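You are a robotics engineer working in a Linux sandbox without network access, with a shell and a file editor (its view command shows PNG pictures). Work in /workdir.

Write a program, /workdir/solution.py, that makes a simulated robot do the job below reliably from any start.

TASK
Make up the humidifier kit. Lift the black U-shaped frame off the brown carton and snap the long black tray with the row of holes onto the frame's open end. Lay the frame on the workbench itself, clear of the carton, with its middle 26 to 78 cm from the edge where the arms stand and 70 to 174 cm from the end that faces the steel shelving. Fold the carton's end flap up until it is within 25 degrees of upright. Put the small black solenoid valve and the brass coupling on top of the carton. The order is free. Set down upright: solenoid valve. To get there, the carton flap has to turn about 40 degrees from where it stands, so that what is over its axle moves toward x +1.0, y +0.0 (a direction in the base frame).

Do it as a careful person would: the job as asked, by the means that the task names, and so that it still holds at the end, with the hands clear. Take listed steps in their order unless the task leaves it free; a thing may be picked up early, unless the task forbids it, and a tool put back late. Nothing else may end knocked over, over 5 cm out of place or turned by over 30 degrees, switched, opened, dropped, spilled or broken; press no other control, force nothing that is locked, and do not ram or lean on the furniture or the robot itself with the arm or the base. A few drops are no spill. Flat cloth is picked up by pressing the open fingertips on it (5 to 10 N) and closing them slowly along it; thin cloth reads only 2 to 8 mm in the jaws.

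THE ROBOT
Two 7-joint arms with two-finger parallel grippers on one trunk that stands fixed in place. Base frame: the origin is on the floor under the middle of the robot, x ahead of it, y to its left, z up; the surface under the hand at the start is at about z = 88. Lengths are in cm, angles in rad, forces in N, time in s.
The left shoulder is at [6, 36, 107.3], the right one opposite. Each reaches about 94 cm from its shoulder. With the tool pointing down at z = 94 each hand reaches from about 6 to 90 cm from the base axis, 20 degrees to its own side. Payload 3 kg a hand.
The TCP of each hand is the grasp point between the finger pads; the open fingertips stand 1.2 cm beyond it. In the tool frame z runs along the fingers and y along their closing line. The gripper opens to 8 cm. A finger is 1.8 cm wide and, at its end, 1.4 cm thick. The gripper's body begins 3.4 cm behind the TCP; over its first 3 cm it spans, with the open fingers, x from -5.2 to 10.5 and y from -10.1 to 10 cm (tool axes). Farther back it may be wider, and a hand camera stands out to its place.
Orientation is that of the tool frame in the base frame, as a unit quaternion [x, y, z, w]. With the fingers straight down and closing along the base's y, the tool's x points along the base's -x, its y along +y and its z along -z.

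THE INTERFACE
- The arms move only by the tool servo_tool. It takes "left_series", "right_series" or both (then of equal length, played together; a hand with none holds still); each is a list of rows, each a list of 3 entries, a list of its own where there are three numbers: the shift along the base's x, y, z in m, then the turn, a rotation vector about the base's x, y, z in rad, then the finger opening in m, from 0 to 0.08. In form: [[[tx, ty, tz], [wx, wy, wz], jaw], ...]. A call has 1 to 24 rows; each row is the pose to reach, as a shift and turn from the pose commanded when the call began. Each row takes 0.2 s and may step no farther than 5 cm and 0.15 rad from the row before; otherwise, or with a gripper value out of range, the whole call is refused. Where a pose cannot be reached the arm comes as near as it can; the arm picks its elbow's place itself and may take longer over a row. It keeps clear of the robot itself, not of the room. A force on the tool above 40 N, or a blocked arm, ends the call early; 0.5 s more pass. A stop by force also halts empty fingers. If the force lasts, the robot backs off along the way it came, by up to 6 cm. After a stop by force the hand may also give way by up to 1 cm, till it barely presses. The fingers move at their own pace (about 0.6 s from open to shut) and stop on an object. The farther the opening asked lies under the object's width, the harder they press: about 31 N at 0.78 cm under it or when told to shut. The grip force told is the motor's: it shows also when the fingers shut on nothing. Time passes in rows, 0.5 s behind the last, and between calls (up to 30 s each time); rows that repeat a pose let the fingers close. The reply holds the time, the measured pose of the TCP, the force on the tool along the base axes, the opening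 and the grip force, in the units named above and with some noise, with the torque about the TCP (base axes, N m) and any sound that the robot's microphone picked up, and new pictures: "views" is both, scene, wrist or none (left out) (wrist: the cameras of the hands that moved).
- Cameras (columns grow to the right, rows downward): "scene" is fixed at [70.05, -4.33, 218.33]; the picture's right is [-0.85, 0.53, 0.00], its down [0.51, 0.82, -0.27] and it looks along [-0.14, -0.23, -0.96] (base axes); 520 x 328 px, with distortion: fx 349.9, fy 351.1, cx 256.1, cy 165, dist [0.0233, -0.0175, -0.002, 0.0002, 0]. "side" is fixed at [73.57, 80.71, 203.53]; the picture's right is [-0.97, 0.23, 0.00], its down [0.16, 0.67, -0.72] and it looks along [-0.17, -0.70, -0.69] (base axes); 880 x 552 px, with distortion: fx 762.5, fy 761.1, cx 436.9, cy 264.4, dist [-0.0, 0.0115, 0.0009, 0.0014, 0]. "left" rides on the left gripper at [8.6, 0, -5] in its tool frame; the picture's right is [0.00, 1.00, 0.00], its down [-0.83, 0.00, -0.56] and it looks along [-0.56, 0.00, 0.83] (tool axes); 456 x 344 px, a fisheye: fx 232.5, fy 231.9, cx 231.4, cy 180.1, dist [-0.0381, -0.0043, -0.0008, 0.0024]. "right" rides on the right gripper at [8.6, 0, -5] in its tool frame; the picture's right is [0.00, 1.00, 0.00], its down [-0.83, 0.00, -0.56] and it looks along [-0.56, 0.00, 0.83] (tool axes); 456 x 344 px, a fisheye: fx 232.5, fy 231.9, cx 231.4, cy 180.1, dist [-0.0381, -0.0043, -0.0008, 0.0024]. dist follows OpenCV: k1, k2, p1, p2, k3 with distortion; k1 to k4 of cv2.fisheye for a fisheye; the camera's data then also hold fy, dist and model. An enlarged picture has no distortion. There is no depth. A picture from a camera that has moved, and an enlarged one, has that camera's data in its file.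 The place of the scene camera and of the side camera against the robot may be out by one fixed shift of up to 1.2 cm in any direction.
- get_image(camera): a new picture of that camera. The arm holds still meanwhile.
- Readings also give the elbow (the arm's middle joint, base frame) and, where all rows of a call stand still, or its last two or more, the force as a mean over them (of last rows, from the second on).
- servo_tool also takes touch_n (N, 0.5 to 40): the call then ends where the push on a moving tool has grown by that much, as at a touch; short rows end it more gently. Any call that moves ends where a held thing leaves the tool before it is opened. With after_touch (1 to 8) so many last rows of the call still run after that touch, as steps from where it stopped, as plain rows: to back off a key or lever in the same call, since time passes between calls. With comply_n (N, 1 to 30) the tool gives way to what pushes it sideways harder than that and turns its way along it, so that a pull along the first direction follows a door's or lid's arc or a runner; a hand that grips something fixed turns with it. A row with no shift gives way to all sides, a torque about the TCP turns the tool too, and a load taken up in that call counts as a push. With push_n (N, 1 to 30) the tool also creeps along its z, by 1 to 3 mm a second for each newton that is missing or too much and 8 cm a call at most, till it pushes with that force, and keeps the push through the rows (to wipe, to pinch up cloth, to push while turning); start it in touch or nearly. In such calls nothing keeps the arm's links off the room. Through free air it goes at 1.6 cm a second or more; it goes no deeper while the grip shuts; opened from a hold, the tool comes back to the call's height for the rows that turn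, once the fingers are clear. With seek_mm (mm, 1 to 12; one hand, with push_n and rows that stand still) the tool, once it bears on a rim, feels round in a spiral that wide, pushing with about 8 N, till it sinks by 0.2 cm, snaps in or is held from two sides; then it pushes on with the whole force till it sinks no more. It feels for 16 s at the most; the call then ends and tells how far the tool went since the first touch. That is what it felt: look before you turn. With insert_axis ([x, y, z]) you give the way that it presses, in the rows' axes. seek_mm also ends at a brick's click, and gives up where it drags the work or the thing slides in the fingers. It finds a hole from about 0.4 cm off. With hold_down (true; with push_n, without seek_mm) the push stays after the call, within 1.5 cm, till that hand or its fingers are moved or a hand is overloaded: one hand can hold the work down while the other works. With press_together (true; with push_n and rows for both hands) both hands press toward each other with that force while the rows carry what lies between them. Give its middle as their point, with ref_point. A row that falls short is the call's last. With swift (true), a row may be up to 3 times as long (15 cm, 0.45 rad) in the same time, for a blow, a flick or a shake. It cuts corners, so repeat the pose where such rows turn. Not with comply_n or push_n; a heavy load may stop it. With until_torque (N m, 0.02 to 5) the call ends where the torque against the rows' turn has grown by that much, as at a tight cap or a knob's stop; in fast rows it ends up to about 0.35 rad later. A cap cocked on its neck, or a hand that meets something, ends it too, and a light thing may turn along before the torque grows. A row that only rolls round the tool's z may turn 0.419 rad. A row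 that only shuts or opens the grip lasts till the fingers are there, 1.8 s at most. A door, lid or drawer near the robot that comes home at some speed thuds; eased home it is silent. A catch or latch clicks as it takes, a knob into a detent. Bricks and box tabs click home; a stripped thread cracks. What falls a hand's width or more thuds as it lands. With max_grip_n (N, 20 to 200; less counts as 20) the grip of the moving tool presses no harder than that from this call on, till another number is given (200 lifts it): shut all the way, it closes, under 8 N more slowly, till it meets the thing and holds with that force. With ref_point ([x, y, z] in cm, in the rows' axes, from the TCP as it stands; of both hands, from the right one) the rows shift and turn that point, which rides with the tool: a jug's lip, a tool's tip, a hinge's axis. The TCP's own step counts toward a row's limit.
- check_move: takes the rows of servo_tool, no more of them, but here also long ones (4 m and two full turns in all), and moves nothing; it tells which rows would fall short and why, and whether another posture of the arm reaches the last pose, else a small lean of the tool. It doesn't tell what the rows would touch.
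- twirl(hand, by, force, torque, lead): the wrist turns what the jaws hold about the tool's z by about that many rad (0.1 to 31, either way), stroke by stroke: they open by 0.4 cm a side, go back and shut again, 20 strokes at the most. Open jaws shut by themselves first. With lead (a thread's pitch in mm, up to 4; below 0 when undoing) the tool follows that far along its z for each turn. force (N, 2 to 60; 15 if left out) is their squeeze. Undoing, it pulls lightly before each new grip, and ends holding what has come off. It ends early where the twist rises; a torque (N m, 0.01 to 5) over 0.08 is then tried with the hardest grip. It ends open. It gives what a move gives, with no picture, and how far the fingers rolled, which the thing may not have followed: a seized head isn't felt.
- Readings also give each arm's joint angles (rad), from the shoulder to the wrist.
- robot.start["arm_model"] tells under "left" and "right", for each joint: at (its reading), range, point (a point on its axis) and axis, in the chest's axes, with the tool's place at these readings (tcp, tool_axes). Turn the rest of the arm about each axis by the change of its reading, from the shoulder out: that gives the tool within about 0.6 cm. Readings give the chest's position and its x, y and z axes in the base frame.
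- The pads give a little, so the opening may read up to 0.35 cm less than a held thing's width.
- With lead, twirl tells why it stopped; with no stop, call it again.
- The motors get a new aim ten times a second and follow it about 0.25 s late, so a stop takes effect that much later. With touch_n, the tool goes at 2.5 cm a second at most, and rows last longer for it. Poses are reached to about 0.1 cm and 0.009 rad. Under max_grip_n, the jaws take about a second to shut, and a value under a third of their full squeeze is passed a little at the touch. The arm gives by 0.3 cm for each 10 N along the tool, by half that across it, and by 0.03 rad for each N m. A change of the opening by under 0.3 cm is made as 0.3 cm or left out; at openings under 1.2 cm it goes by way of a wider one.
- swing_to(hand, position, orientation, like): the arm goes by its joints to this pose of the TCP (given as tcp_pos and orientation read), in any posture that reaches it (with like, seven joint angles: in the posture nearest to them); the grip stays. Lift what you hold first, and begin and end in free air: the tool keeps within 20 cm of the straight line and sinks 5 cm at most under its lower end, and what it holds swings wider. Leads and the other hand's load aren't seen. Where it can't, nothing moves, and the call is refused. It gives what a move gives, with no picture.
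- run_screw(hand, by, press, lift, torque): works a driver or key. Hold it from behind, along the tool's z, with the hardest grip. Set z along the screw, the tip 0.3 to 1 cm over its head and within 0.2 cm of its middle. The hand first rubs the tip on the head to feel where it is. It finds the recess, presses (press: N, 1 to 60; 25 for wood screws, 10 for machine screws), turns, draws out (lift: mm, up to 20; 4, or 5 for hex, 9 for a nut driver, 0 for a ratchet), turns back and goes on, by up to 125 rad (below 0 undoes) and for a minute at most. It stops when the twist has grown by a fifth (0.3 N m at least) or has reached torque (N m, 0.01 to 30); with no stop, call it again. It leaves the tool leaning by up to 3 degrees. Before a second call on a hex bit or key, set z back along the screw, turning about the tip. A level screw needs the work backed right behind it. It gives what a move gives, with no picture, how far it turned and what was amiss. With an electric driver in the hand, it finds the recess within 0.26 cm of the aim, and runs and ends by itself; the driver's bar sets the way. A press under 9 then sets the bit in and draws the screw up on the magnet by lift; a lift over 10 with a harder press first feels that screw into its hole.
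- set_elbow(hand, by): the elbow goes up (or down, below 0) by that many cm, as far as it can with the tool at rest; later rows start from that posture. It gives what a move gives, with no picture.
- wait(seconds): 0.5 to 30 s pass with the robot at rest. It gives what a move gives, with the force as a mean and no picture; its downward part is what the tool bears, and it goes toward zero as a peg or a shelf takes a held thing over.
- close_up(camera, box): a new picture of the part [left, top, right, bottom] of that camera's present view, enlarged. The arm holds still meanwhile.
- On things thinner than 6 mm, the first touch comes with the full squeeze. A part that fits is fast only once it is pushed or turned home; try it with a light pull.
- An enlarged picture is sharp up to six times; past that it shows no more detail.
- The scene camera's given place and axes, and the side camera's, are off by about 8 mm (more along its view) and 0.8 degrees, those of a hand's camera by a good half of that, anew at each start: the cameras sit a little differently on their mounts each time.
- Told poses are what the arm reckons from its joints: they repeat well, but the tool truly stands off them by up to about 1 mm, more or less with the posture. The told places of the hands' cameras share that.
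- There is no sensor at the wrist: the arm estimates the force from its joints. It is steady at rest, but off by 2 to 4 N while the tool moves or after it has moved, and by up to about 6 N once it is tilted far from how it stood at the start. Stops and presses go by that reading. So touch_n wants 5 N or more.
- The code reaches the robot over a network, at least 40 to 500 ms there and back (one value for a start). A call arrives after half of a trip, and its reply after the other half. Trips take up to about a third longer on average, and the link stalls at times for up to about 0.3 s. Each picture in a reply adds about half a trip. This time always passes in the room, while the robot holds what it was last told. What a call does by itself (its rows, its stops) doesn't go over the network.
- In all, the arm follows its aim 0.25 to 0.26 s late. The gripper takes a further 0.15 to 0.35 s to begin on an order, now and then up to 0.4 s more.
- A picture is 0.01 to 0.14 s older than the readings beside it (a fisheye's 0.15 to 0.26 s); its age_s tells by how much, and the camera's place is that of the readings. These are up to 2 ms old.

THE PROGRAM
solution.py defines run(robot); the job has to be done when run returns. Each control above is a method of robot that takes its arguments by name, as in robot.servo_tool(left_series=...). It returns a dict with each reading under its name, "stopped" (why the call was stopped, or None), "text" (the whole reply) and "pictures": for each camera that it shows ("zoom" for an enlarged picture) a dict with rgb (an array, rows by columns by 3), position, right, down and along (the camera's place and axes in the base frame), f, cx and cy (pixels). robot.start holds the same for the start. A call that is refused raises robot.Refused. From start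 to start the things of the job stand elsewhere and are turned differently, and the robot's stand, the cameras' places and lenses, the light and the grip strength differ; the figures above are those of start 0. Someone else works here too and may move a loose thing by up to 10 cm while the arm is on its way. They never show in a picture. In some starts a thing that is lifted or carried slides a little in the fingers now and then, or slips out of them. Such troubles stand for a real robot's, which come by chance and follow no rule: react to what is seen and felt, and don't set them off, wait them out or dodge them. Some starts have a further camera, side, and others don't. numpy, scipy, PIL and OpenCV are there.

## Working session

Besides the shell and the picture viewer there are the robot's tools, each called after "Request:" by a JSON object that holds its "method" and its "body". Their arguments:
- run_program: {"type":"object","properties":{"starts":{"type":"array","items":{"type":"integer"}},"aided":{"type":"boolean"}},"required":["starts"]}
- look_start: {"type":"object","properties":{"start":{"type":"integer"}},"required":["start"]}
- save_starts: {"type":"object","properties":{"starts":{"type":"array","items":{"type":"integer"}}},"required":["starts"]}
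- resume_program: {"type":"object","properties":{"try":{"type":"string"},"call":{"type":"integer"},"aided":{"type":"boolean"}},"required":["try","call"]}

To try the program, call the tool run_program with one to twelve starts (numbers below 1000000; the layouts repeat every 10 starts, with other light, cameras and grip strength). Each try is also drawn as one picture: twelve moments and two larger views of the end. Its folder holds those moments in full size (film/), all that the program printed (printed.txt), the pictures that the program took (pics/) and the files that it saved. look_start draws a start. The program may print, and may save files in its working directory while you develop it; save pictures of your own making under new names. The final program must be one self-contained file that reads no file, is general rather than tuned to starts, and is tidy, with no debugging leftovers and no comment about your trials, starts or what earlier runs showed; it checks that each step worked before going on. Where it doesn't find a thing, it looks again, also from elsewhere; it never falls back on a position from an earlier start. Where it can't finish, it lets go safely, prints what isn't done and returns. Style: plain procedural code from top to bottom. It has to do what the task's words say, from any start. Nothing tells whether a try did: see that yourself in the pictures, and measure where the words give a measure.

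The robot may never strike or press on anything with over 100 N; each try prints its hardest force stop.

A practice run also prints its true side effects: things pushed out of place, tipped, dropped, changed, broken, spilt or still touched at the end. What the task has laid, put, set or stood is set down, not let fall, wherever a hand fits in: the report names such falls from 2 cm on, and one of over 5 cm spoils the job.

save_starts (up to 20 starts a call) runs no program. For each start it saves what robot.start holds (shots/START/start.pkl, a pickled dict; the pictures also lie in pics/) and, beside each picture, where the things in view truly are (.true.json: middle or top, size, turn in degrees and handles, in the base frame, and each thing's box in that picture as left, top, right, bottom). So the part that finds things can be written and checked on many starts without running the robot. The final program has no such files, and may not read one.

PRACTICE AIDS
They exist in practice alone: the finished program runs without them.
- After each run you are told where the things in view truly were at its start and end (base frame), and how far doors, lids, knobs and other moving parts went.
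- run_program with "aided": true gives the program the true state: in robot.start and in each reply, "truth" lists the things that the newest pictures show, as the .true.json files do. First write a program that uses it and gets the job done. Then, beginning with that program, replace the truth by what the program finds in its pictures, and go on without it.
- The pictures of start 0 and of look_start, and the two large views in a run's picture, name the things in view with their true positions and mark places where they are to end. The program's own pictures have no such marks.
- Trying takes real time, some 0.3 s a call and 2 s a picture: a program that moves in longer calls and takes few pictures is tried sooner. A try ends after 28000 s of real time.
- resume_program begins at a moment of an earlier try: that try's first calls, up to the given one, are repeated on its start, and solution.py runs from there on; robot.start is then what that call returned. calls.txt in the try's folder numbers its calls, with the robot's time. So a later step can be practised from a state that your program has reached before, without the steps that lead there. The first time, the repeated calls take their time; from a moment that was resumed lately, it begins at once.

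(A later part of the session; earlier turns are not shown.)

View /workdir/v/m_scene.png

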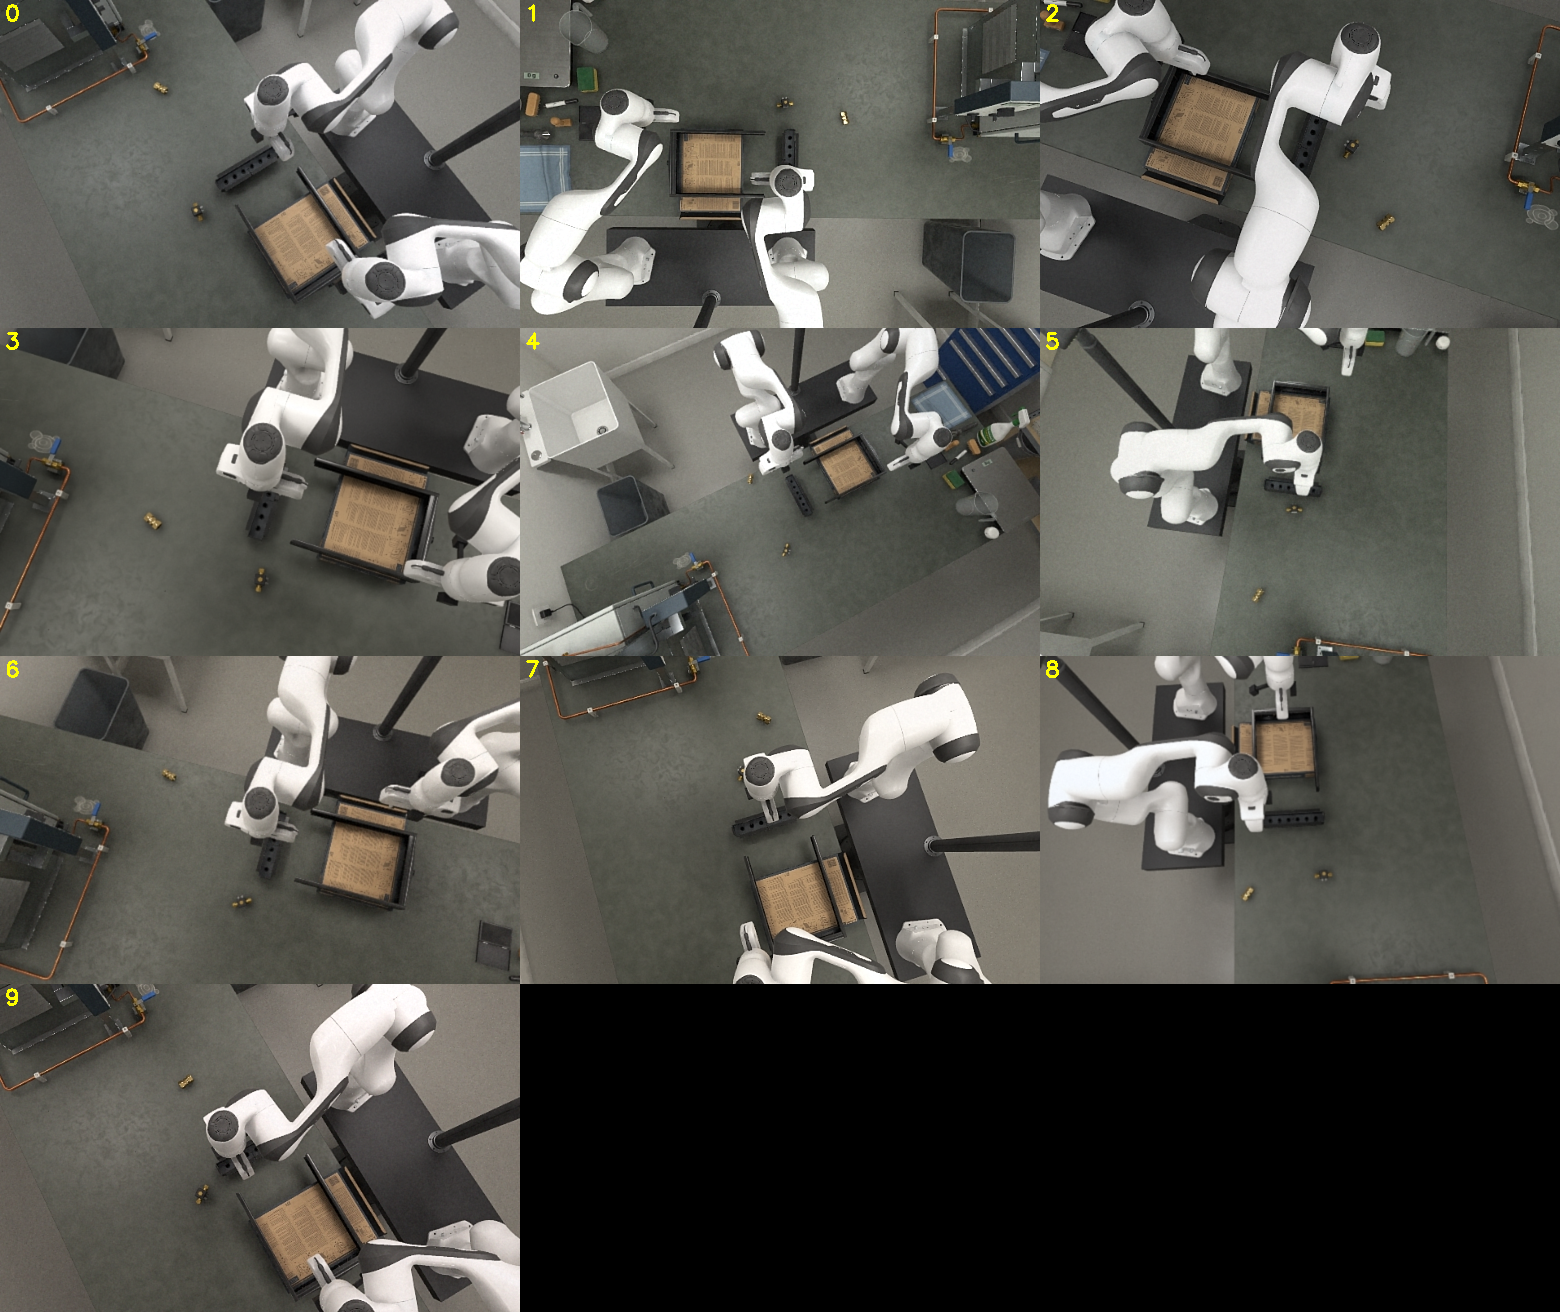

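View /workdir/v/m_side.png

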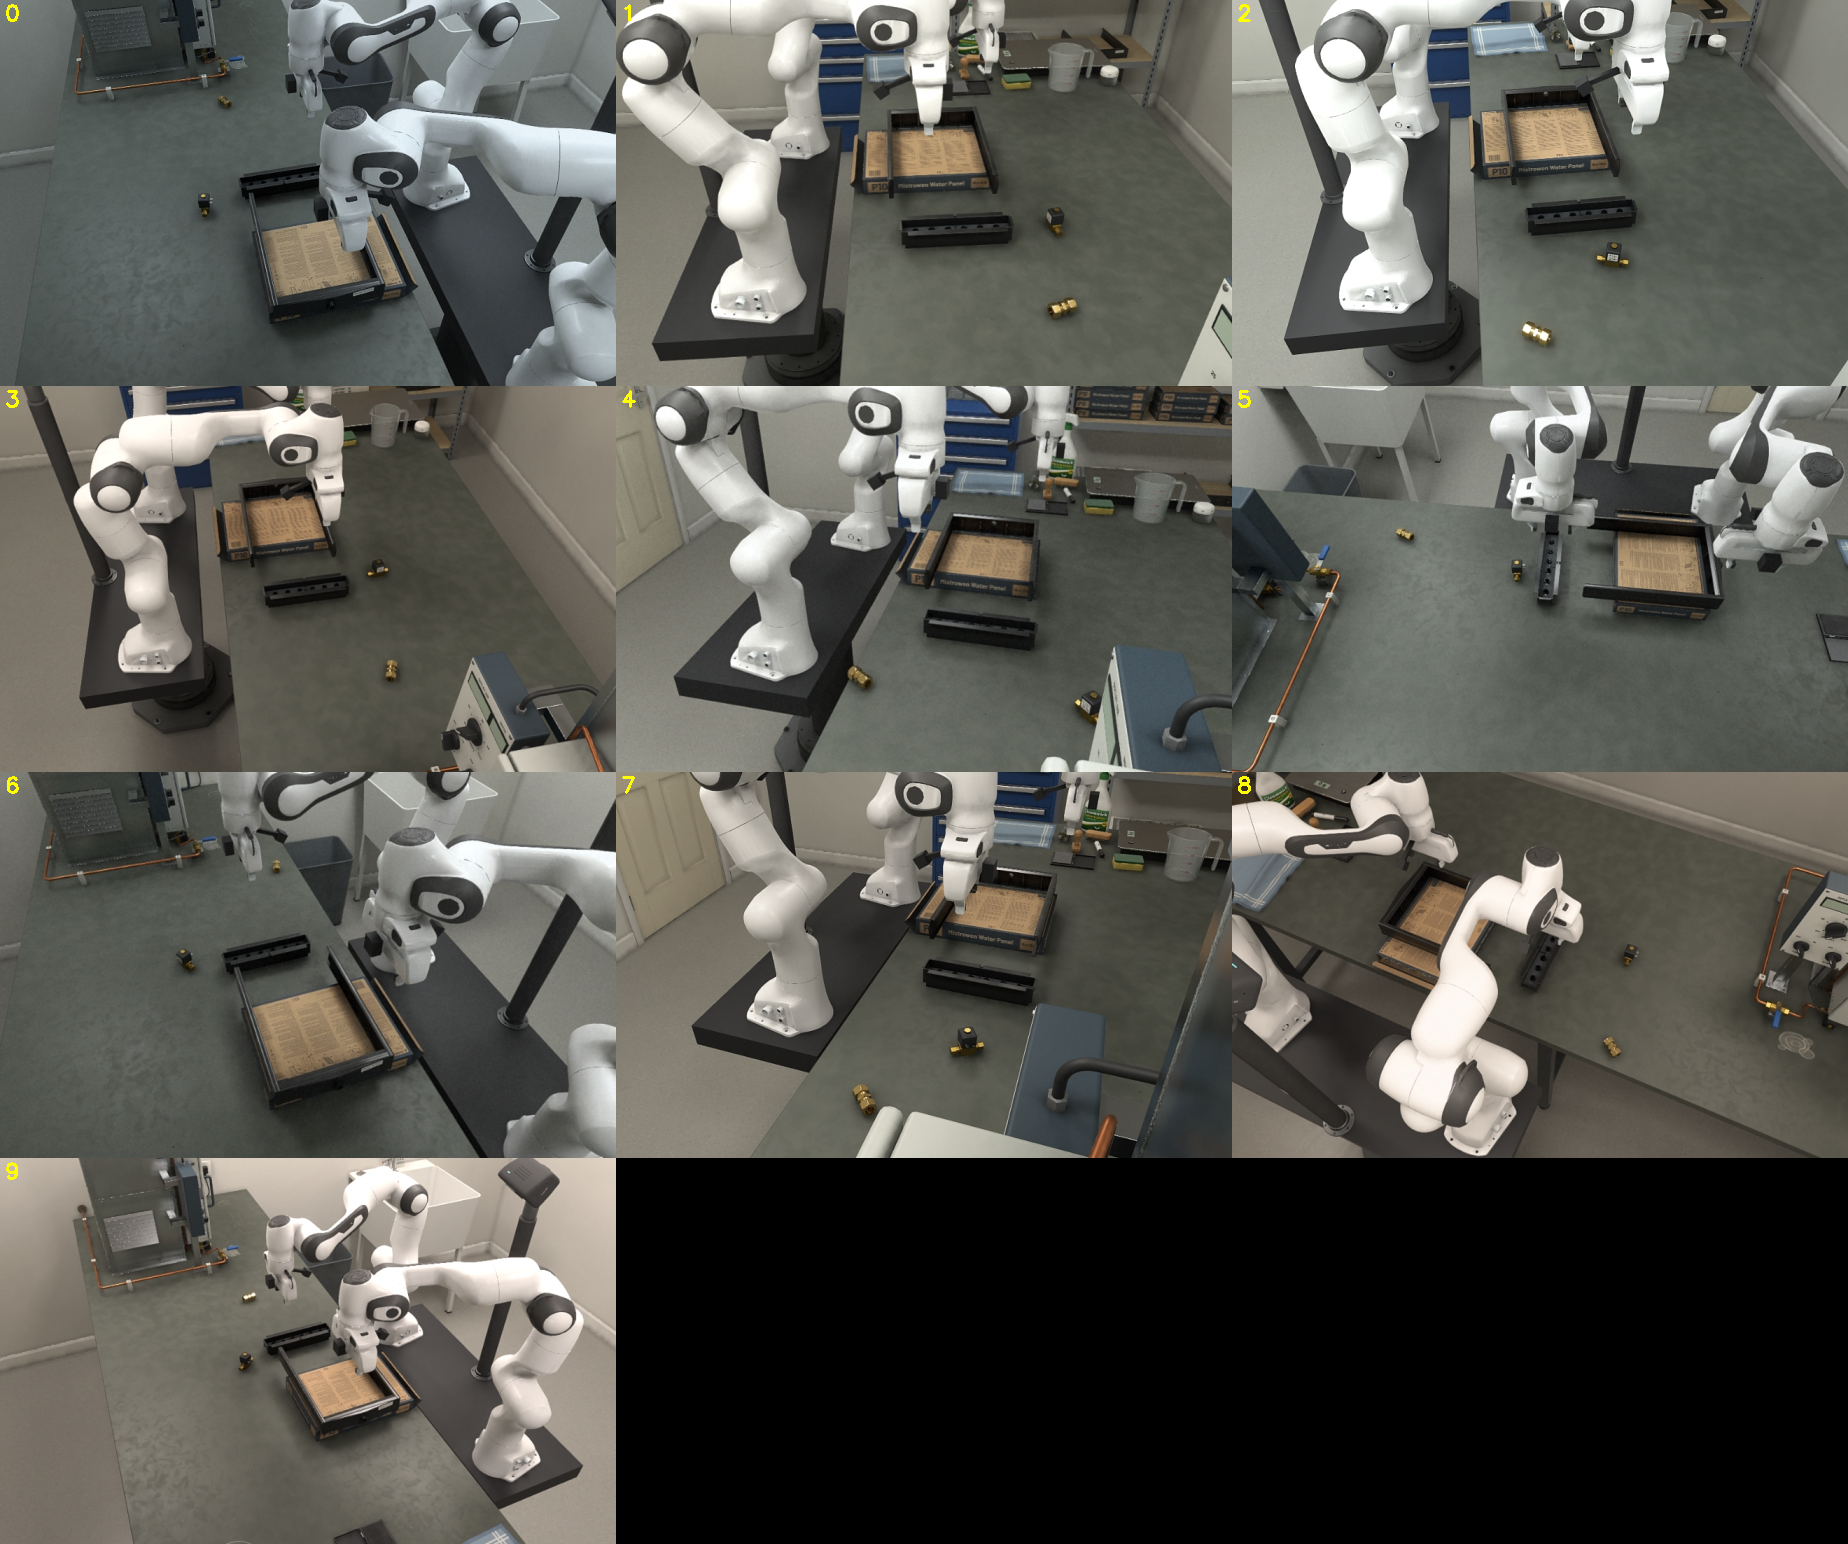

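```bash
cd /workdir; cat > lib.py <<'E'
import numpy as np, cv2, pickle
from scipy.spatial.transform import Rotation as Rot
S={}
def note(r):
    S['r']=r
    if r.get('stopped'): print('STOPPED',r['stopped'])
    return r
def pose(h):
    r=S['r']; return np.array(r[h+'_tcp_pos'],float), Rot.from_quat(r[h+'_orientation'])
def init(robot):
    S['r']=robot.start
    S['cmd']={h:pose(h) for h in ('left','right')}
    S['jaw']={h:robot.start[h+'_width'] for h in ('left','right')}
def axes(z,x):
    z=np.array(z,float);z/=np.linalg.norm(z);x=np.array(x,float);x-=z*(x@z);x/=np.linalg.norm(x)
    return Rot.from_matrix(np.c_[x,np.cross(z,x),z])
def down(yaw):
    return Rot.from_euler('z',yaw,degrees=True)*Rot.from_quat([0,1,0,0])
def go(robot,h,p=None,R=None,jaw=None,step=4.0,astep=0.13,hold=1,**kw):
    p0,R0=S['cmd'][h]
    p=p0 if p is None else np.array(p,float); R=R0 if R is None else R
    jaw=S['jaw'][h] if jaw is None else jaw
    d=p-p0; w=(R*R0.inv()).as_rotvec()
    n=max(1,int(np.ceil(max(np.linalg.norm(d)/step,np.linalg.norm(w)/astep))))
    fr=[(i+1)/n for i in range(n)]+[1.0]*hold
    done=0
    while fr:
        part,fr=fr[:24],fr[24:]
        rows=[[list(d*(f-done)/100),list(w*(f-done)),jaw/100] for f in part]
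        k=dict(kw)
        if fr: k.pop('views',None)
        r=note(robot.servo_tool(**{h+'_series':rows},**k))
        done=part[-1]
        S['jaw'][h]=jaw
        if r['stopped']:
            S['cmd'][h]=pose(h); return r
    S['cmd'][h]=(p,R)
    e=np.linalg.norm(pose(h)[0]-p)
    if e>0.5: print('off',h,p,pose(h)[0],r['text'][-300:])
    return r
def swing(robot,h,p,R,like=None):
    k={} if like is None else {'like':like}
    r=note(robot.swing_to(hand=h,position=[float(a) for a in p],orientation=[float(a) for a in R.as_quat()],**k))
    S['cmd'][h]=pose(h)
    return r
def truth(r):
    t=r['truth']
    return {o['name']:o for o in (t['things'] if isinstance(t,dict) else t)}
def proj(c,P):
    P=np.atleast_2d(np.array(P,float))-c['position']
    x,y,z=P@c['right'],P@c['down'],P@c['along']
    m=c.get('model')
    if m=='fisheye':
        r=np.hypot(x,y)+1e-9;t=np.arctan2(r,z);k=c['dist']
        td=t*(1+k[0]*t**2+k[1]*t**4+k[2]*t**6+k[3]*t**8);u,v=x*td/r,y*td/r
    else:
        u,v=x/z,y/z
        if m=='radial':
            k1,k2,p1,p2,k3=c['dist'];r2=u*u+v*v;g=1+k1*r2+k2*r2*r2+k3*r2**3
            u,v=u*g+2*p1*u*v+p2*(r2+2*u*u),v*g+p1*(r2+2*v*v)+2*p2*u*v
    return np.c_[c['cx']+c['f']*u,c['cy']+c.get('fy',c['f'])*v]
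def zoom(robot,cam,c,P,half):
    u,v=proj(c,P)[0]
    H,W=c['rgb'].shape[:2]
    hw,hh=half,half*0.75
    u=min(max(u,hw),W-hw);v=min(max(v,hh),H-hh)
    r=robot.close_up(camera=cam,box=[int(u-hw),int(v-hh),int(u+hw),int(v+hh)])
    return r['pictures']['zoom']
def camlook(target,dist,yaw,pitch):
    # camera looks at target; yaw = heading of view (deg), pitch below the horizontal
    a=Rot.from_euler('z',yaw,degrees=True)*Rot.from_euler('y',pitch-55.8,degrees=True)*Rot.from_quat([0,1,0,0])
    along=a.apply([-0.5625,0,0.8268])
    return np.array(target)-dist*along-a.apply([8.6,0,-5]),a
E
cat > build.sh <<'E'
#!/bin/bash
cat lib.py $1 > solution.py
E
chmod +x build.sh
cat > e1.py <<'E'
def run(robot):
    init(robot)
    T=truth(robot.start)
    print(robot.start['truth'])
    tr=np.array(T['clean distribution tray']['centre']); fr=np.array(T['new pad frame']['centre'])
    go(robot,'left',[50,30,125])
    def shot(t,d,yaw,pitch,zs):
        p,R=camlook(t,d,yaw,pitch)
        print(p)
        r=go(robot,'right',p,R,views='wrist',hold=2)
        print(r['text'])
        c=r['pictures']['right']
        for P,h in zs: 
            z=zoom(robot,'right',c,P,h)
            print({k:(v if k!='rgb' else v.shape) for k,v in z.items()})
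    shot(tr,26,0,75,[(tr+[-9,0,0],60),(tr+[0,0,0],60),(tr+[9,0,0],60)])
    shot(tr,26,80,50,[(tr+[-10,0,0],60),(tr+[0,0,0],60),(tr+[10,0,0],60)])
    e=fr+[0,-19.8,0]
    shot(e,26,80,45,[(e+[-13,0,0],50),(e+[13,0,0],50),(fr+[0,19,0],70)])
    shot(e+[13,0,0],20,20,55,[(e+[13,2,0],60)])
    shot(tr,26,-70,50,[(tr+[-10,0,0],60),(tr+[0,0,0],60),(tr+[10,0,0],60)])
    shot(tr+[-13,0,0],20,0,50,[(tr+[-13,0,0],60)])
E
./build.sh e1.py
```

```text
(no output)
```

Request:
{"method": "run_program", "body": {"starts": [0], "aided": true}}

```text
start 0: the program ran to its end; ended at 21 s after 21 calls; force stops 0; side effects: none; picture: runs/002_start0/film.png
truly, at the start (base frame, cm): new pad frame middle [53.0, -4.8, 95.8], turned 180.0 degrees; grey workbench top [82.0, -35.0, 88.0], turned -90.0 degrees; carton flap middle [31.1, -2.0, 89.7], turned to 45.0 degrees (shut 0.0, open 170.0); brass coupling middle [67.0, -82.8, 89.4], turned 117.0 degrees; water panel carton middle [50.1, -2.0, 90.5], turned 0.0 degrees; solenoid valve middle [78.6, -31.0, 90.9], turned 80.0 degrees; clean distribution tray middle [55.0, -35.0, 90.5], turned 0.0 degrees; tuck tongue middle [30.1, -2.0, 91.9], turned to -0.0 degrees (shut 0.0, open 95.0)
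truly, at the end (base frame, cm): new pad frame middle [53.0, -4.8, 95.8], turned 180.0 degrees; grey workbench top [82.0, -35.0, 88.0], turned -90.0 degrees; carton flap middle [31.1, -2.0, 89.7], turned to 45.0 degrees (shut 0.0, open 170.0); brass coupling middle [67.0, -82.8, 89.4], turned 117.0 degrees; water panel carton middle [50.1, -2.0, 90.5], turned 0.0 degrees; solenoid valve middle [78.6, -31.0, 90.9], turned 80.0 degrees; clean distribution tray middle [55.0, -35.0, 90.5], turned 0.0 degrees; tuck tongue middle [30.1, -2.0, 91.9], turned to -0.0 degrees (shut 0.0, open 95.0); new water panel middle [50.3, -2.0, 90.3], turned 90.0 degrees; ink pad middle [65.4, 48.5, 88.6], turned -90.0 degrees
truly, parts that move: carton flap turns from 0 (shut) to 170 (open) degrees: 45 at the start, 45 to 45 on the way, 45 at the end; tuck tongue turns from 0 (shut) to 95 (open) degrees: -0 at the start, -0 to -0 on the way, -0 at the end
094, 1.986, -0.033, 1.511, 0.166]
left_elbow: [2.99, 37.59, 139.8]
right_tcp_pos: [52.38, -27.78, 106.31]
right_orientation: [0.573, 0.818, -0.027, 0.042]
right_wrist_force: [0.3, -1.6, -0.6]
right_mean force: [0.41, -1.55, -0.75]
right_torque: [0.16, 0.07, 0.02]
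right_width: 8.0
right_grasp_force: 0.0
right_joint angles: [0.024, -0.23, 0.176, 2.351, -0.07, 1.0, 1.454]
right_elbow: [6.61, -34.51, 139.89]
right joints allow a turn about the tool's z of: [0.698, -5.236]
chest position: [-0.02, 0.01, 107.32]
chest axes: [[1.0, 0.0, 0.0], [0.0, 1.0, 0.0], [0.0, 0.0, 1.0]]
{'position': array([ 49.21, -19.22, 110.49]), 'right': array([0.9389, 0.3442, 0.0029]), 'down': array([ 0.262 , -0.7203,  0.6423]), 'along': array([ 0.2232, -0.6023, -0.7664]), 'f': 683.4, 'cx': 537.0, 'cy': 317.4, 'age_s': 0.192, 'rgb': (456, 456, 3)}
{'position': array([ 49.21, -19.22, 110.48]), 'right': array([0.9389, 0.3443, 0.0027]), 'down': array([ 0.2623, -0.7202,  0.6422]), 'along': array([ 0.2232, -0.6023, -0.7665]), 'f': 848.7, 'cx': 233.3, 'cy': 228.3, 'age_s': 0.209, 'rgb': (456, 456, 3)}
{'position': array([ 49.21, -19.22, 110.48]), 'right': array([0.9389, 0.3444, 0.0027]), 'down': array([ 0.2623, -0.7202,  0.6422]), 'along': array([ 0.2232, -0.6022, -0.7665]), 'f': 732.0, 'cx': -39.8, 'cy': 151.9, 'age_s': 0.216, 'rgb': (456, 456, 3)}
[ 38.19778068 -35.         101.70914467]
time: 20.5
left_tcp_pos: [49.98, 29.97, 125.03]
left_orientation: [0.001, 1.0, 0.0, 0.0]
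left_wrist_force: [-1.6, -0.8, 1.7]
left_mean force: [-1.62, -0.51, 1.46]
left_torque: [0.03, -0.22, 0.01]
left_width: 8.0
left_grasp_force: 0.2
left_joint angles: [0.253, -0.356, -0.094, 1.986, -0.033, 1.511, 0.166]
left_elbow: [2.99, 37.59, 139.8]
right_tcp_pos: [38.19, -34.98, 101.67]
right_orientation: [0.0, 0.999, 0.001, 0.049]
right_wrist_force: [-1.1, 0.0, 0.1]
right_mean force: [-1.15, -0.24, 0.31]
right_torque: [0.04, -0.11, 0.15]
right_width: 8.0
right_grasp_force: 0.1
right_joint angles: [0.183, -0.737, -0.164, 2.899, -0.148, 0.88, 0.143]
right_elbow: [-8.71, -40.08, 136.19]
right joints allow a turn about the tool's z of: [2.967, -4.538]
chest position: [-0.03, -0.0, 107.32]
chest axes: [[1.0, 0.0, 0.0001], [0.0, 1.0, 0.0001], [-0.0001, -0.0001, 1.0]]
{'position': array([ 29.12, -34.94, 105.86]), 'right': array([-0.0019,  1.    ,  0.0016]), 'down': array([7.680e-01, 4.000e-04, 6.405e-01]), 'along': array([ 0.6405,  0.0025, -0.768 ]), 'f': 848.7, 'cx': 233.3, 'cy': 228.3, 'age_s': 0.201, 'rgb': (456, 456, 3)}
```

```bash
cd /workdir; ls runs/002_start0 runs/002_start0/pics; cat runs/002_start0/calls.txt | cut -c1-200; head -c 1500 runs/002_start0/printed.txt
cat > tile.py <<'E'
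import cv2,numpy as np,sys
# tile.py out cols gamma files...
out,cols,g=sys.argv[1],int(sys.argv[2]),float(sys.argv[3])
ims=[cv2.imread(f) for f in sys.argv[4:]]
H=max(i.shape[0] for i in ims);W=max(i.shape[1] for i in ims)
o=[]
for f,i in zip(sys.argv[4:],ims):
    t=np.zeros((H,W,3),np.uint8);t[:i.shape[0],:i.shape[1]]=(255*(i/255.)**g).astype(np.uint8)
    cv2.putText(t,f.split('/')[-1][:-4],(3,14),0,0.5,(0,255,255),1);o.append(t)
while len(o)%cols:o.append(o[0]*0)
cv2.imwrite(out,np.vstack([np.hstack(o[i:i+cols]) for i in range(0,len(o),cols)]))
E
python3 tile.py v/t.png 4 0.6 $(ls runs/002_start0/pics/*.png | grep -v 000_ | head -12); python3 tile.py v/t2.png 4 0.6 $(ls runs/002_start0/pics/*.png | grep -v 000_ | tail -n +13)
```

```text
runs/002_start0:
calls.txt
film
film.png
pics
printed.txt
solution.py

runs/002_start0/pics:
000_left.json
000_left.png
000_right.json
000_right.png
000_scene.json
000_scene.png
000_side.json
000_side.png
002_right.json
002_right.png
003_zoom.json
003_zoom.png
004_zoom.json
004_zoom.png
005_zoom.json
005_zoom.png
006_right.json
006_right.png
008_zoom.json
008_zoom.png
009_zoom.json
009_zoom.png
010_zoom.json
010_zoom.png
011_right.json
011_right.png
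012_zoom.json
012_zoom.png
013_zoom.json
013_zoom.png
014_zoom.json
014_zoom.png
015_right.json
015_right.png
017_zoom.json
017_zoom.png
018_right.json
018_right.png
019_zoom.json
019_zoom.png
020_zoom.json
020_zoom.png
021_zoom.json
021_zoom.png
022_right.json
022_right.png
024_zoom.json
024_zoom.png
1 1.9 s servo_tool
2 3.9 s servo_tool
3 4.0 s close_up
4 4.2 s close_up
5 4.5 s close_up
6 7.9 s servo_tool
7 8.1 s close_up
8 8.2 s close_up
9 8.4 s close_up
10 10.0 s servo_tool
11 10.2 s close_up
12 10.3 s close_up
13 10.4 s close_up
14 13.3 s servo_tool
15 13.4 s close_up
16 17.1 s servo_tool
17 17.2 s close_up
18 17.4 s close_up
19 17.5 s close_up
20 20.5 s servo_tool
21 20.7 s close_up
[{'name': 'new pad frame', 'centre': [53.0, -4.8, 95.8], 'size': [27.2, 5.7, 39.6], 'yaw': 180.0, 'tilt': 90, 'foot_top_z': [93.0, 98.7]}, {'name': 'grey workbench', 'top': [82.0, -35.0, 88.0], 'size': [104.0, 52.0], 'yaw': -90.0}, {'name': 'carton flap', 'centre': [31.1, -2.0, 89.7], 'moves': 'turns', 'axis': [0.0, -1.0, 0.0], 'pivot': [32.7, -2.0, 88.1], 'now': 45.0, 'shut_open': [0.0, 170.0]}, {'name': 'brass coupling', 'centre': [67.0, -82.8, 89.4], 'size': [5.2, 3.1, 2.7], 'yaw': 117.0, 'tilt': 0, 'foot_top_z': [88.0, 90.7]}, {'name': 'water panel carton', 'centre': [50.1, -2.0, 90.5], 'size': [34.6, 26.4, 5.0], 'yaw': 0.0, 'tilt': 0, 'foot_top_z': [88.0, 93.0]}, {'name': 'solenoid valve', 'centre': [78.6, -31.0, 90.9], 'size': [6.8, 4.0, 5.9], 'yaw': 80.0, 'tilt': 0, 'foot_top_z': [88.0, 93.9]}, {'name': 'clean distribution tray', 'centre': [55.0, -35.0, 90.5], 'size': [26.4, 7.1, 5.0], 'yaw': 0.0, 'tilt': 0, 'foot_top_z': [88.0, 93.0]}, {'name': 'tuck tongue', 'centre': [30.1, -2.0, 91.9], 'moves': 'turns', 'axis': [0.0, -1.0, 0.0], 'pivot': [29.5, -2.0, 91.3], 'now': -0.0, 'shut_open':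 [0.0, 95.0]}]
[ 54.73537967 -35.         108.06060965]
time: 3.9
left_tcp_pos: [49.99, 29.99, 125.02]
left_orientation: [0.0, 1.0, 0.0, 0.0]
left_wrist_force: [-1.1, 0.4, 1.1]
left_mean force: [-0.81, 0.15, 1.1]
left_torque: [-0.02, -0.14, -0.06]
left_width: 8.0
left_grasp_force: 0.0
left_joint angles: [0.253, -0.356, -0.094, 1.986, -0.033, 1.511, 0.166]
left_elbow: [2.99, 37.59, 139.8]
```

View /workdir/v/t.png

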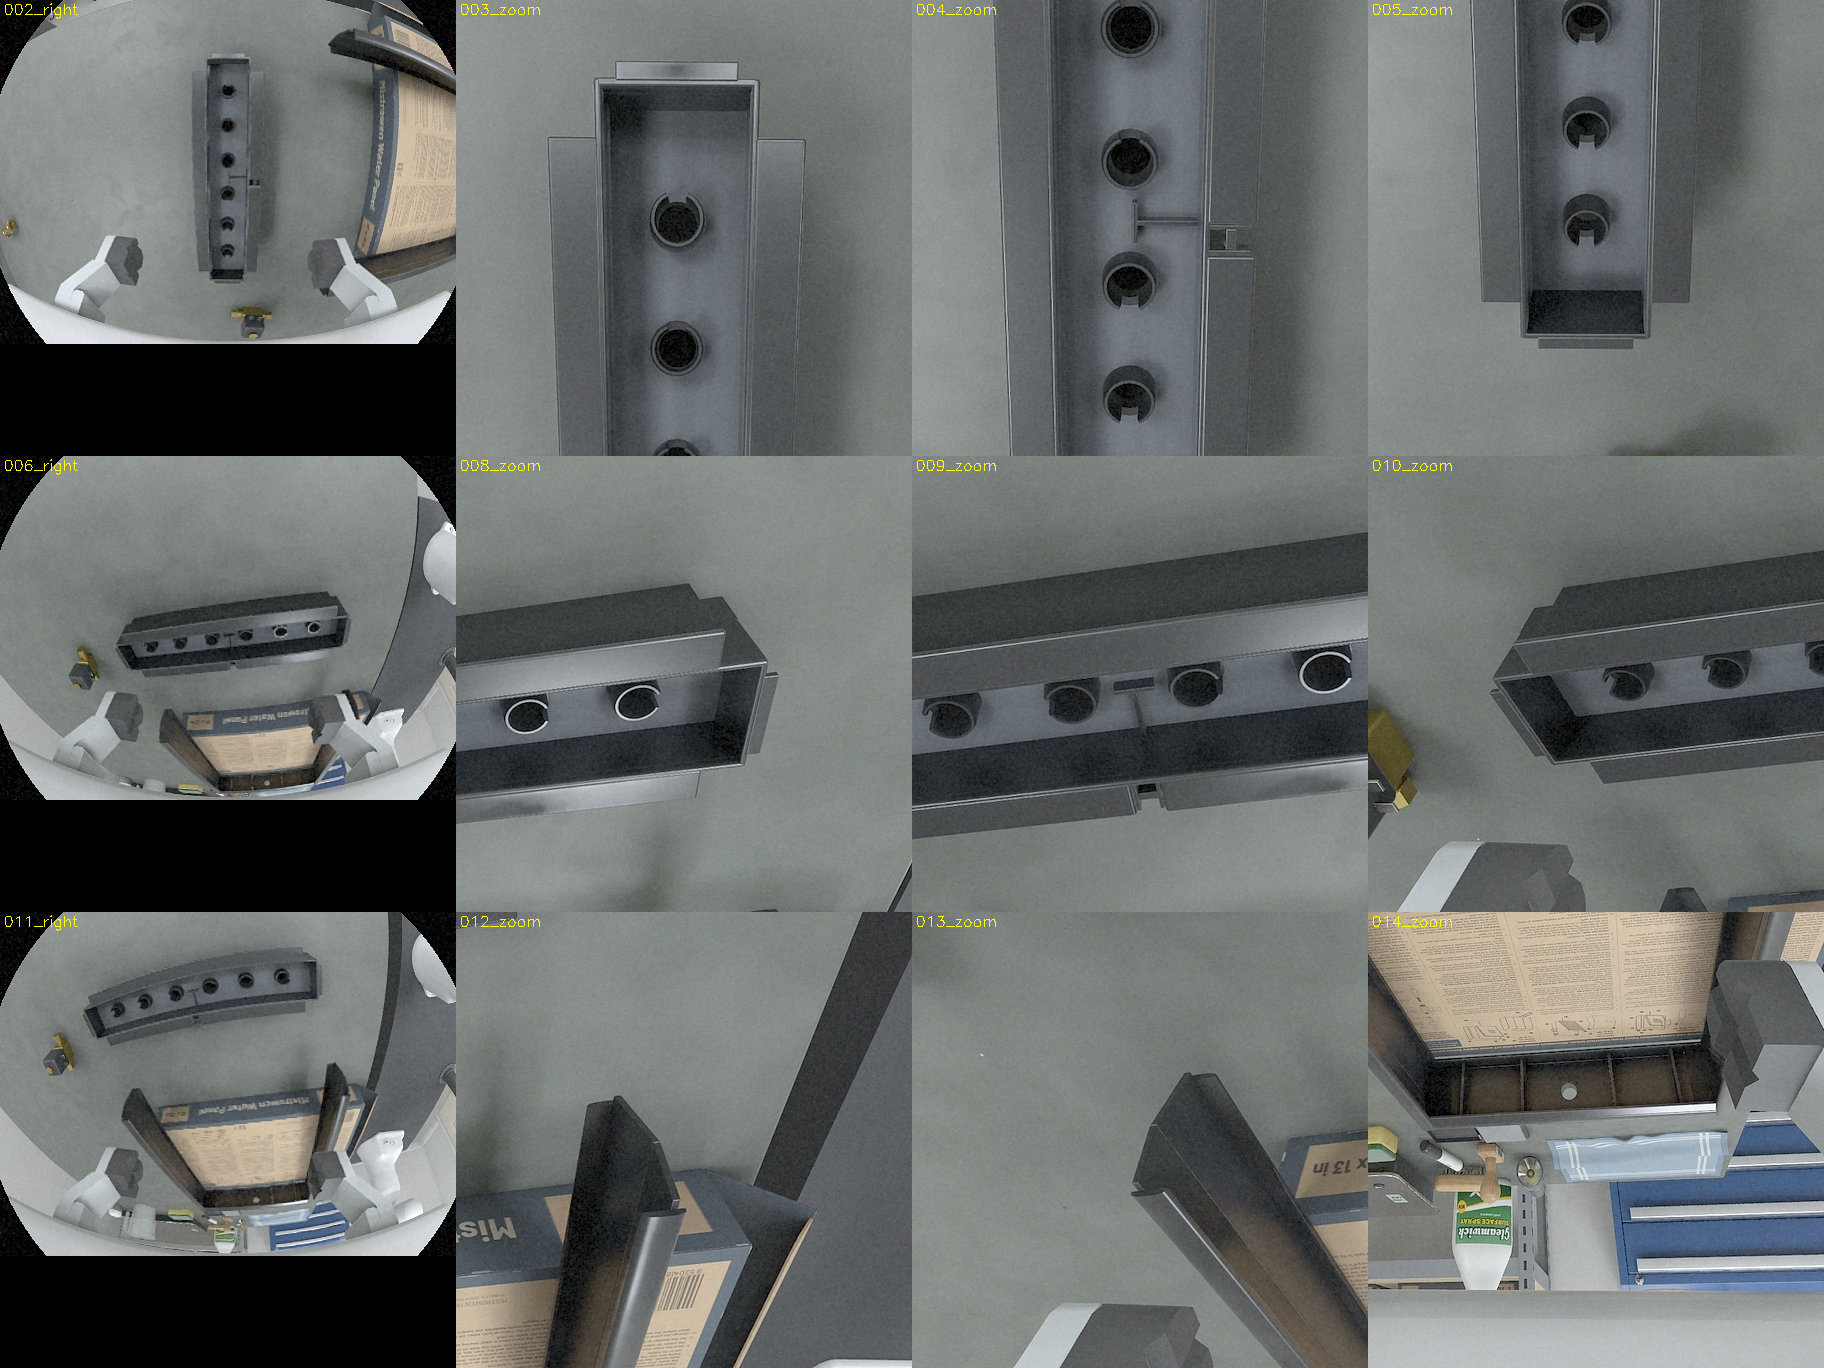

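View /workdir/v/t2.png

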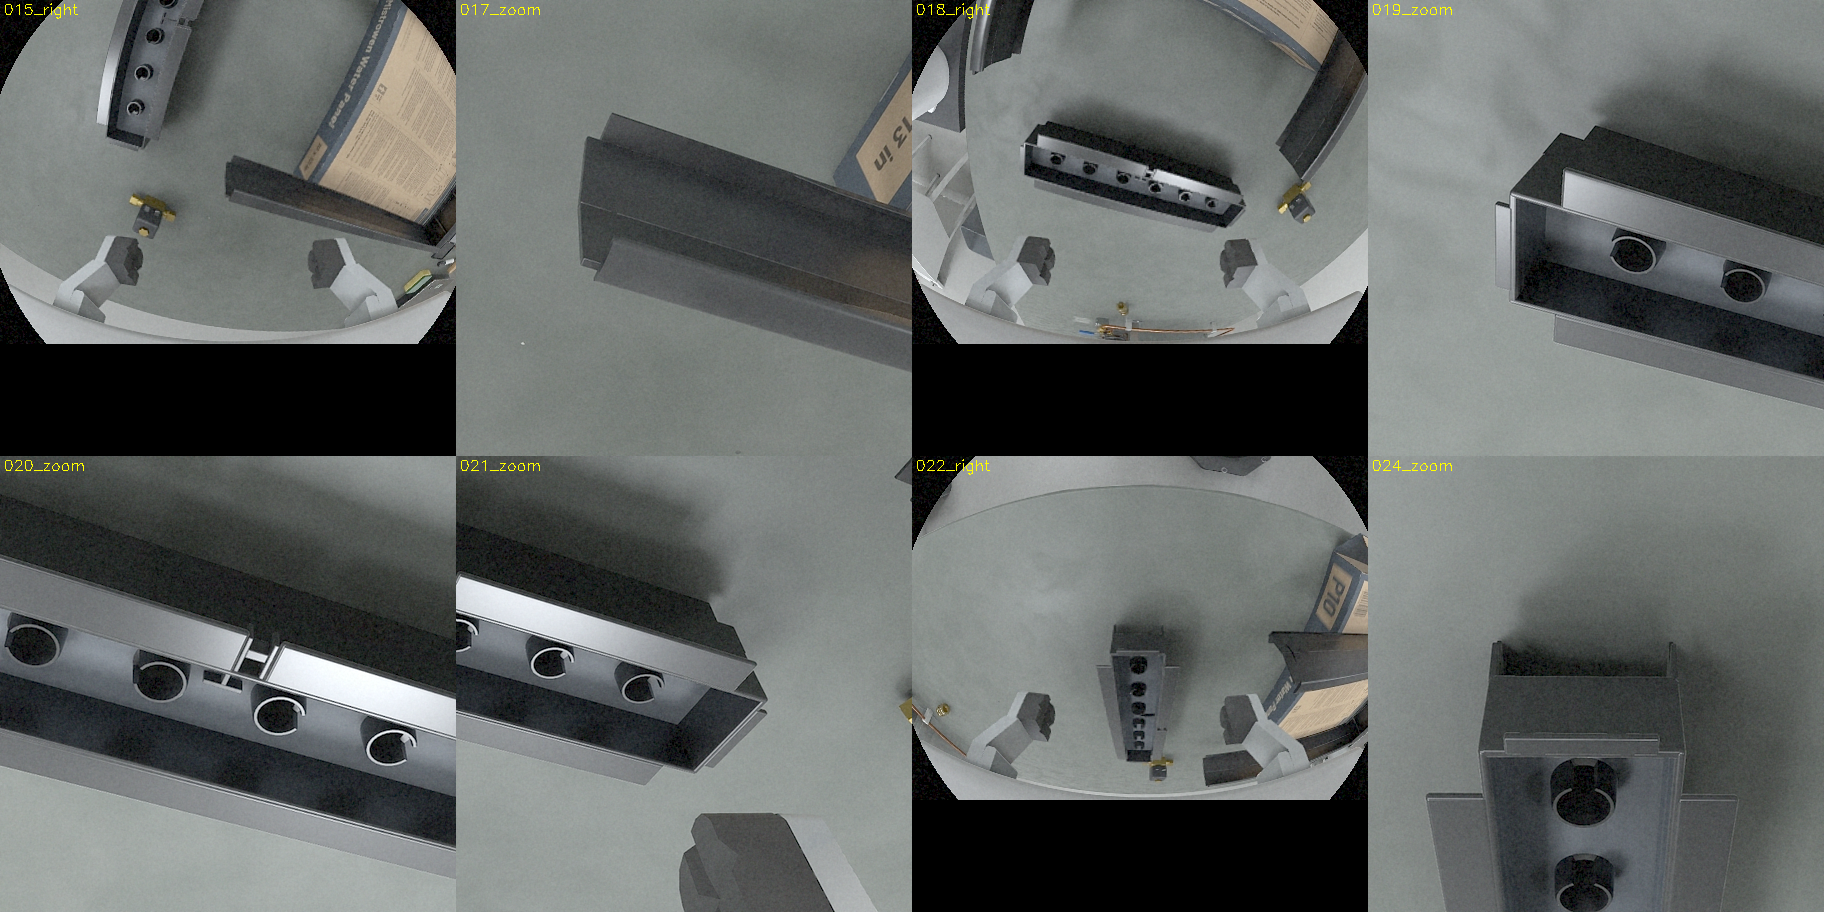

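```bash
cd /workdir; cat > e2.py <<'E'
def run(robot):
    init(robot)
    T=truth(robot.start)
    tr=np.array(T['clean distribution tray']['centre']); fr=np.array(T['new pad frame']['centre'])
    def shot(h,t,d,yaw,pitch,zs):
        p,R=camlook(t,d,yaw,pitch)
        print(p)
        r=go(robot,h,p,R,views='wrist',hold=2)
        c=r['pictures'][h]
        for P,hh in zs: 
            z=zoom(robot,h,c,P,hh)
    go(robot,'left',[50,40,125])
    e=fr+[0,-19.8,0]
    a,b=e+[-13,0,0],e+[13,0,0]
    shot('right',a,24,90,20,[(a,40)])
    shot('right',b,24,90,20,[(b,40)])
    shot('right',b,24,60,30,[(b,40)])
    shot('right',b,22,0,85,[(b,40),(b+[0,8,0],60)])
    shot('right',a,22,0,85,[(a,40),(a+[0,8,0],60)])
    shot('right',a,24,0,45,[(a,40)])
    shot('right',[78.6,-31,91],24,0,55,[([78.6,-31,91],45)])
    shot('right',[67,-82.8,89.4],24,-40,55,[([67,-82.8,89.4],40)])
    go(robot,'right',[50,-40,120],down(0))
    c=fr+[0,18,0]
    shot('left',c,26,0,85,[(c,60),(c+[-11,0,0],60),(c+[11,0,0],60)])
    shot('left',c,26,-90,35,[(c,60),(c+[-11,0,0],60),(c+[11,0,0],60)])
    f=np.array([31,11,91])
    shot('left',f,26,-90,35,[(f,50)])
E
./build.sh e2.py
```

```text
(no output)
```

Request:
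{"method": "run_program", "body": {"starts": [0], "aided": true}}

```text
start 0: the program ran to its end; ended at 40 s after 30 calls; force stops 0; side effects: none; picture: runs/003_start0/film.png
truly, at the start (base frame, cm): new pad frame middle [53.0, -4.8, 95.8], turned 180.0 degrees; grey workbench top [82.0, -35.0, 88.0], turned -90.0 degrees; carton flap middle [31.1, -2.0, 89.7], turned to 45.0 degrees (shut 0.0, open 170.0); brass coupling middle [67.0, -82.8, 89.4], turned 117.0 degrees; water panel carton middle [50.1, -2.0, 90.5], turned 0.0 degrees; solenoid valve middle [78.6, -31.0, 90.9], turned 80.0 degrees; clean distribution tray middle [55.0, -35.0, 90.5], turned 0.0 degrees; tuck tongue middle [30.1, -2.0, 91.9], turned to -0.0 degrees (shut 0.0, open 95.0)
truly, at the end (base frame, cm): new pad frame middle [53.0, -4.8, 95.8], turned 180.0 degrees; grey workbench top [82.0, -35.0, 88.0], turned -90.0 degrees; carton flap middle [31.1, -2.0, 89.7], turned to 45.0 degrees (shut 0.0, open 170.0); brass coupling middle [67.0, -82.8, 89.4], turned 117.0 degrees; water panel carton middle [50.1, -2.0, 90.5], turned 0.0 degrees; solenoid valve middle [78.6, -31.0, 90.9], turned 80.0 degrees; tuck tongue middle [30.1, -2.0, 91.9], turned to -0.0 degrees (shut 0.0, open 95.0); clean distribution tray middle [55.0, -35.0, 90.5], turned 0.0 degrees
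truly, parts that move: carton flap turns from 0 (shut) to 170 (open) degrees: 45 at the start, 45 to 45 on the way, 45 at the end; tuck tongue turns from 0 (shut) to 95 (open) degrees: -0 at the start, -0 to -0 on the way, -0 at the end; ink pad lid turns from 0 (shut) to 180 (open) degrees: 180 at the start, 180 to 180 on the way, 180 at the end; power switch turns from 0 (shut) to 70 (open) degrees: 0 at the start, 0 to 0 on the way, 0 at the end; water valve lever turns from 0 (shut) to 90 (open) degrees: 0 at the start, 0 to 0 on the way, 0 at the end; blower switch turns from 0 (shut) to 70 (open) degrees: 0 at the start, 0 to 0 on the way, 0 at the end; humidity dial turns from 0 (shut) to 270 (open) degrees: 0 at the start, 0 to 0 on the way, 0 at the end
[ 40.         -37.25685647 104.97248987]
[ 66.         -37.25685647 104.97248987]
[ 60.56410788 -34.01524133 107.0309792 ]
[ 69.13939292 -24.6        109.15516324]
[ 43.13939292 -24.6        109.15516324]
[ 32.40545414 -24.6        109.46211768]
[ 73.4932342  -31.         105.77333846]
[ 63.08799043 -79.51743422 104.17333846]
[ 55.78876771  13.2        113.13977537]
[ 53.          24.69045324 109.08211277]
[ 31.          22.49045324 104.28211277]
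```

```bash
cd /workdir; ls runs/003_start0/pics/*.png | wc -l; python3 tile.py v/t.png 4 0.6 $(ls runs/003_start0/pics/*zoom.png | head -12); python3 tile.py v/t2.png 4 0.6 $(ls runs/003_start0/pics/*zoom.png | tail -n +13)
```

```text
32
```

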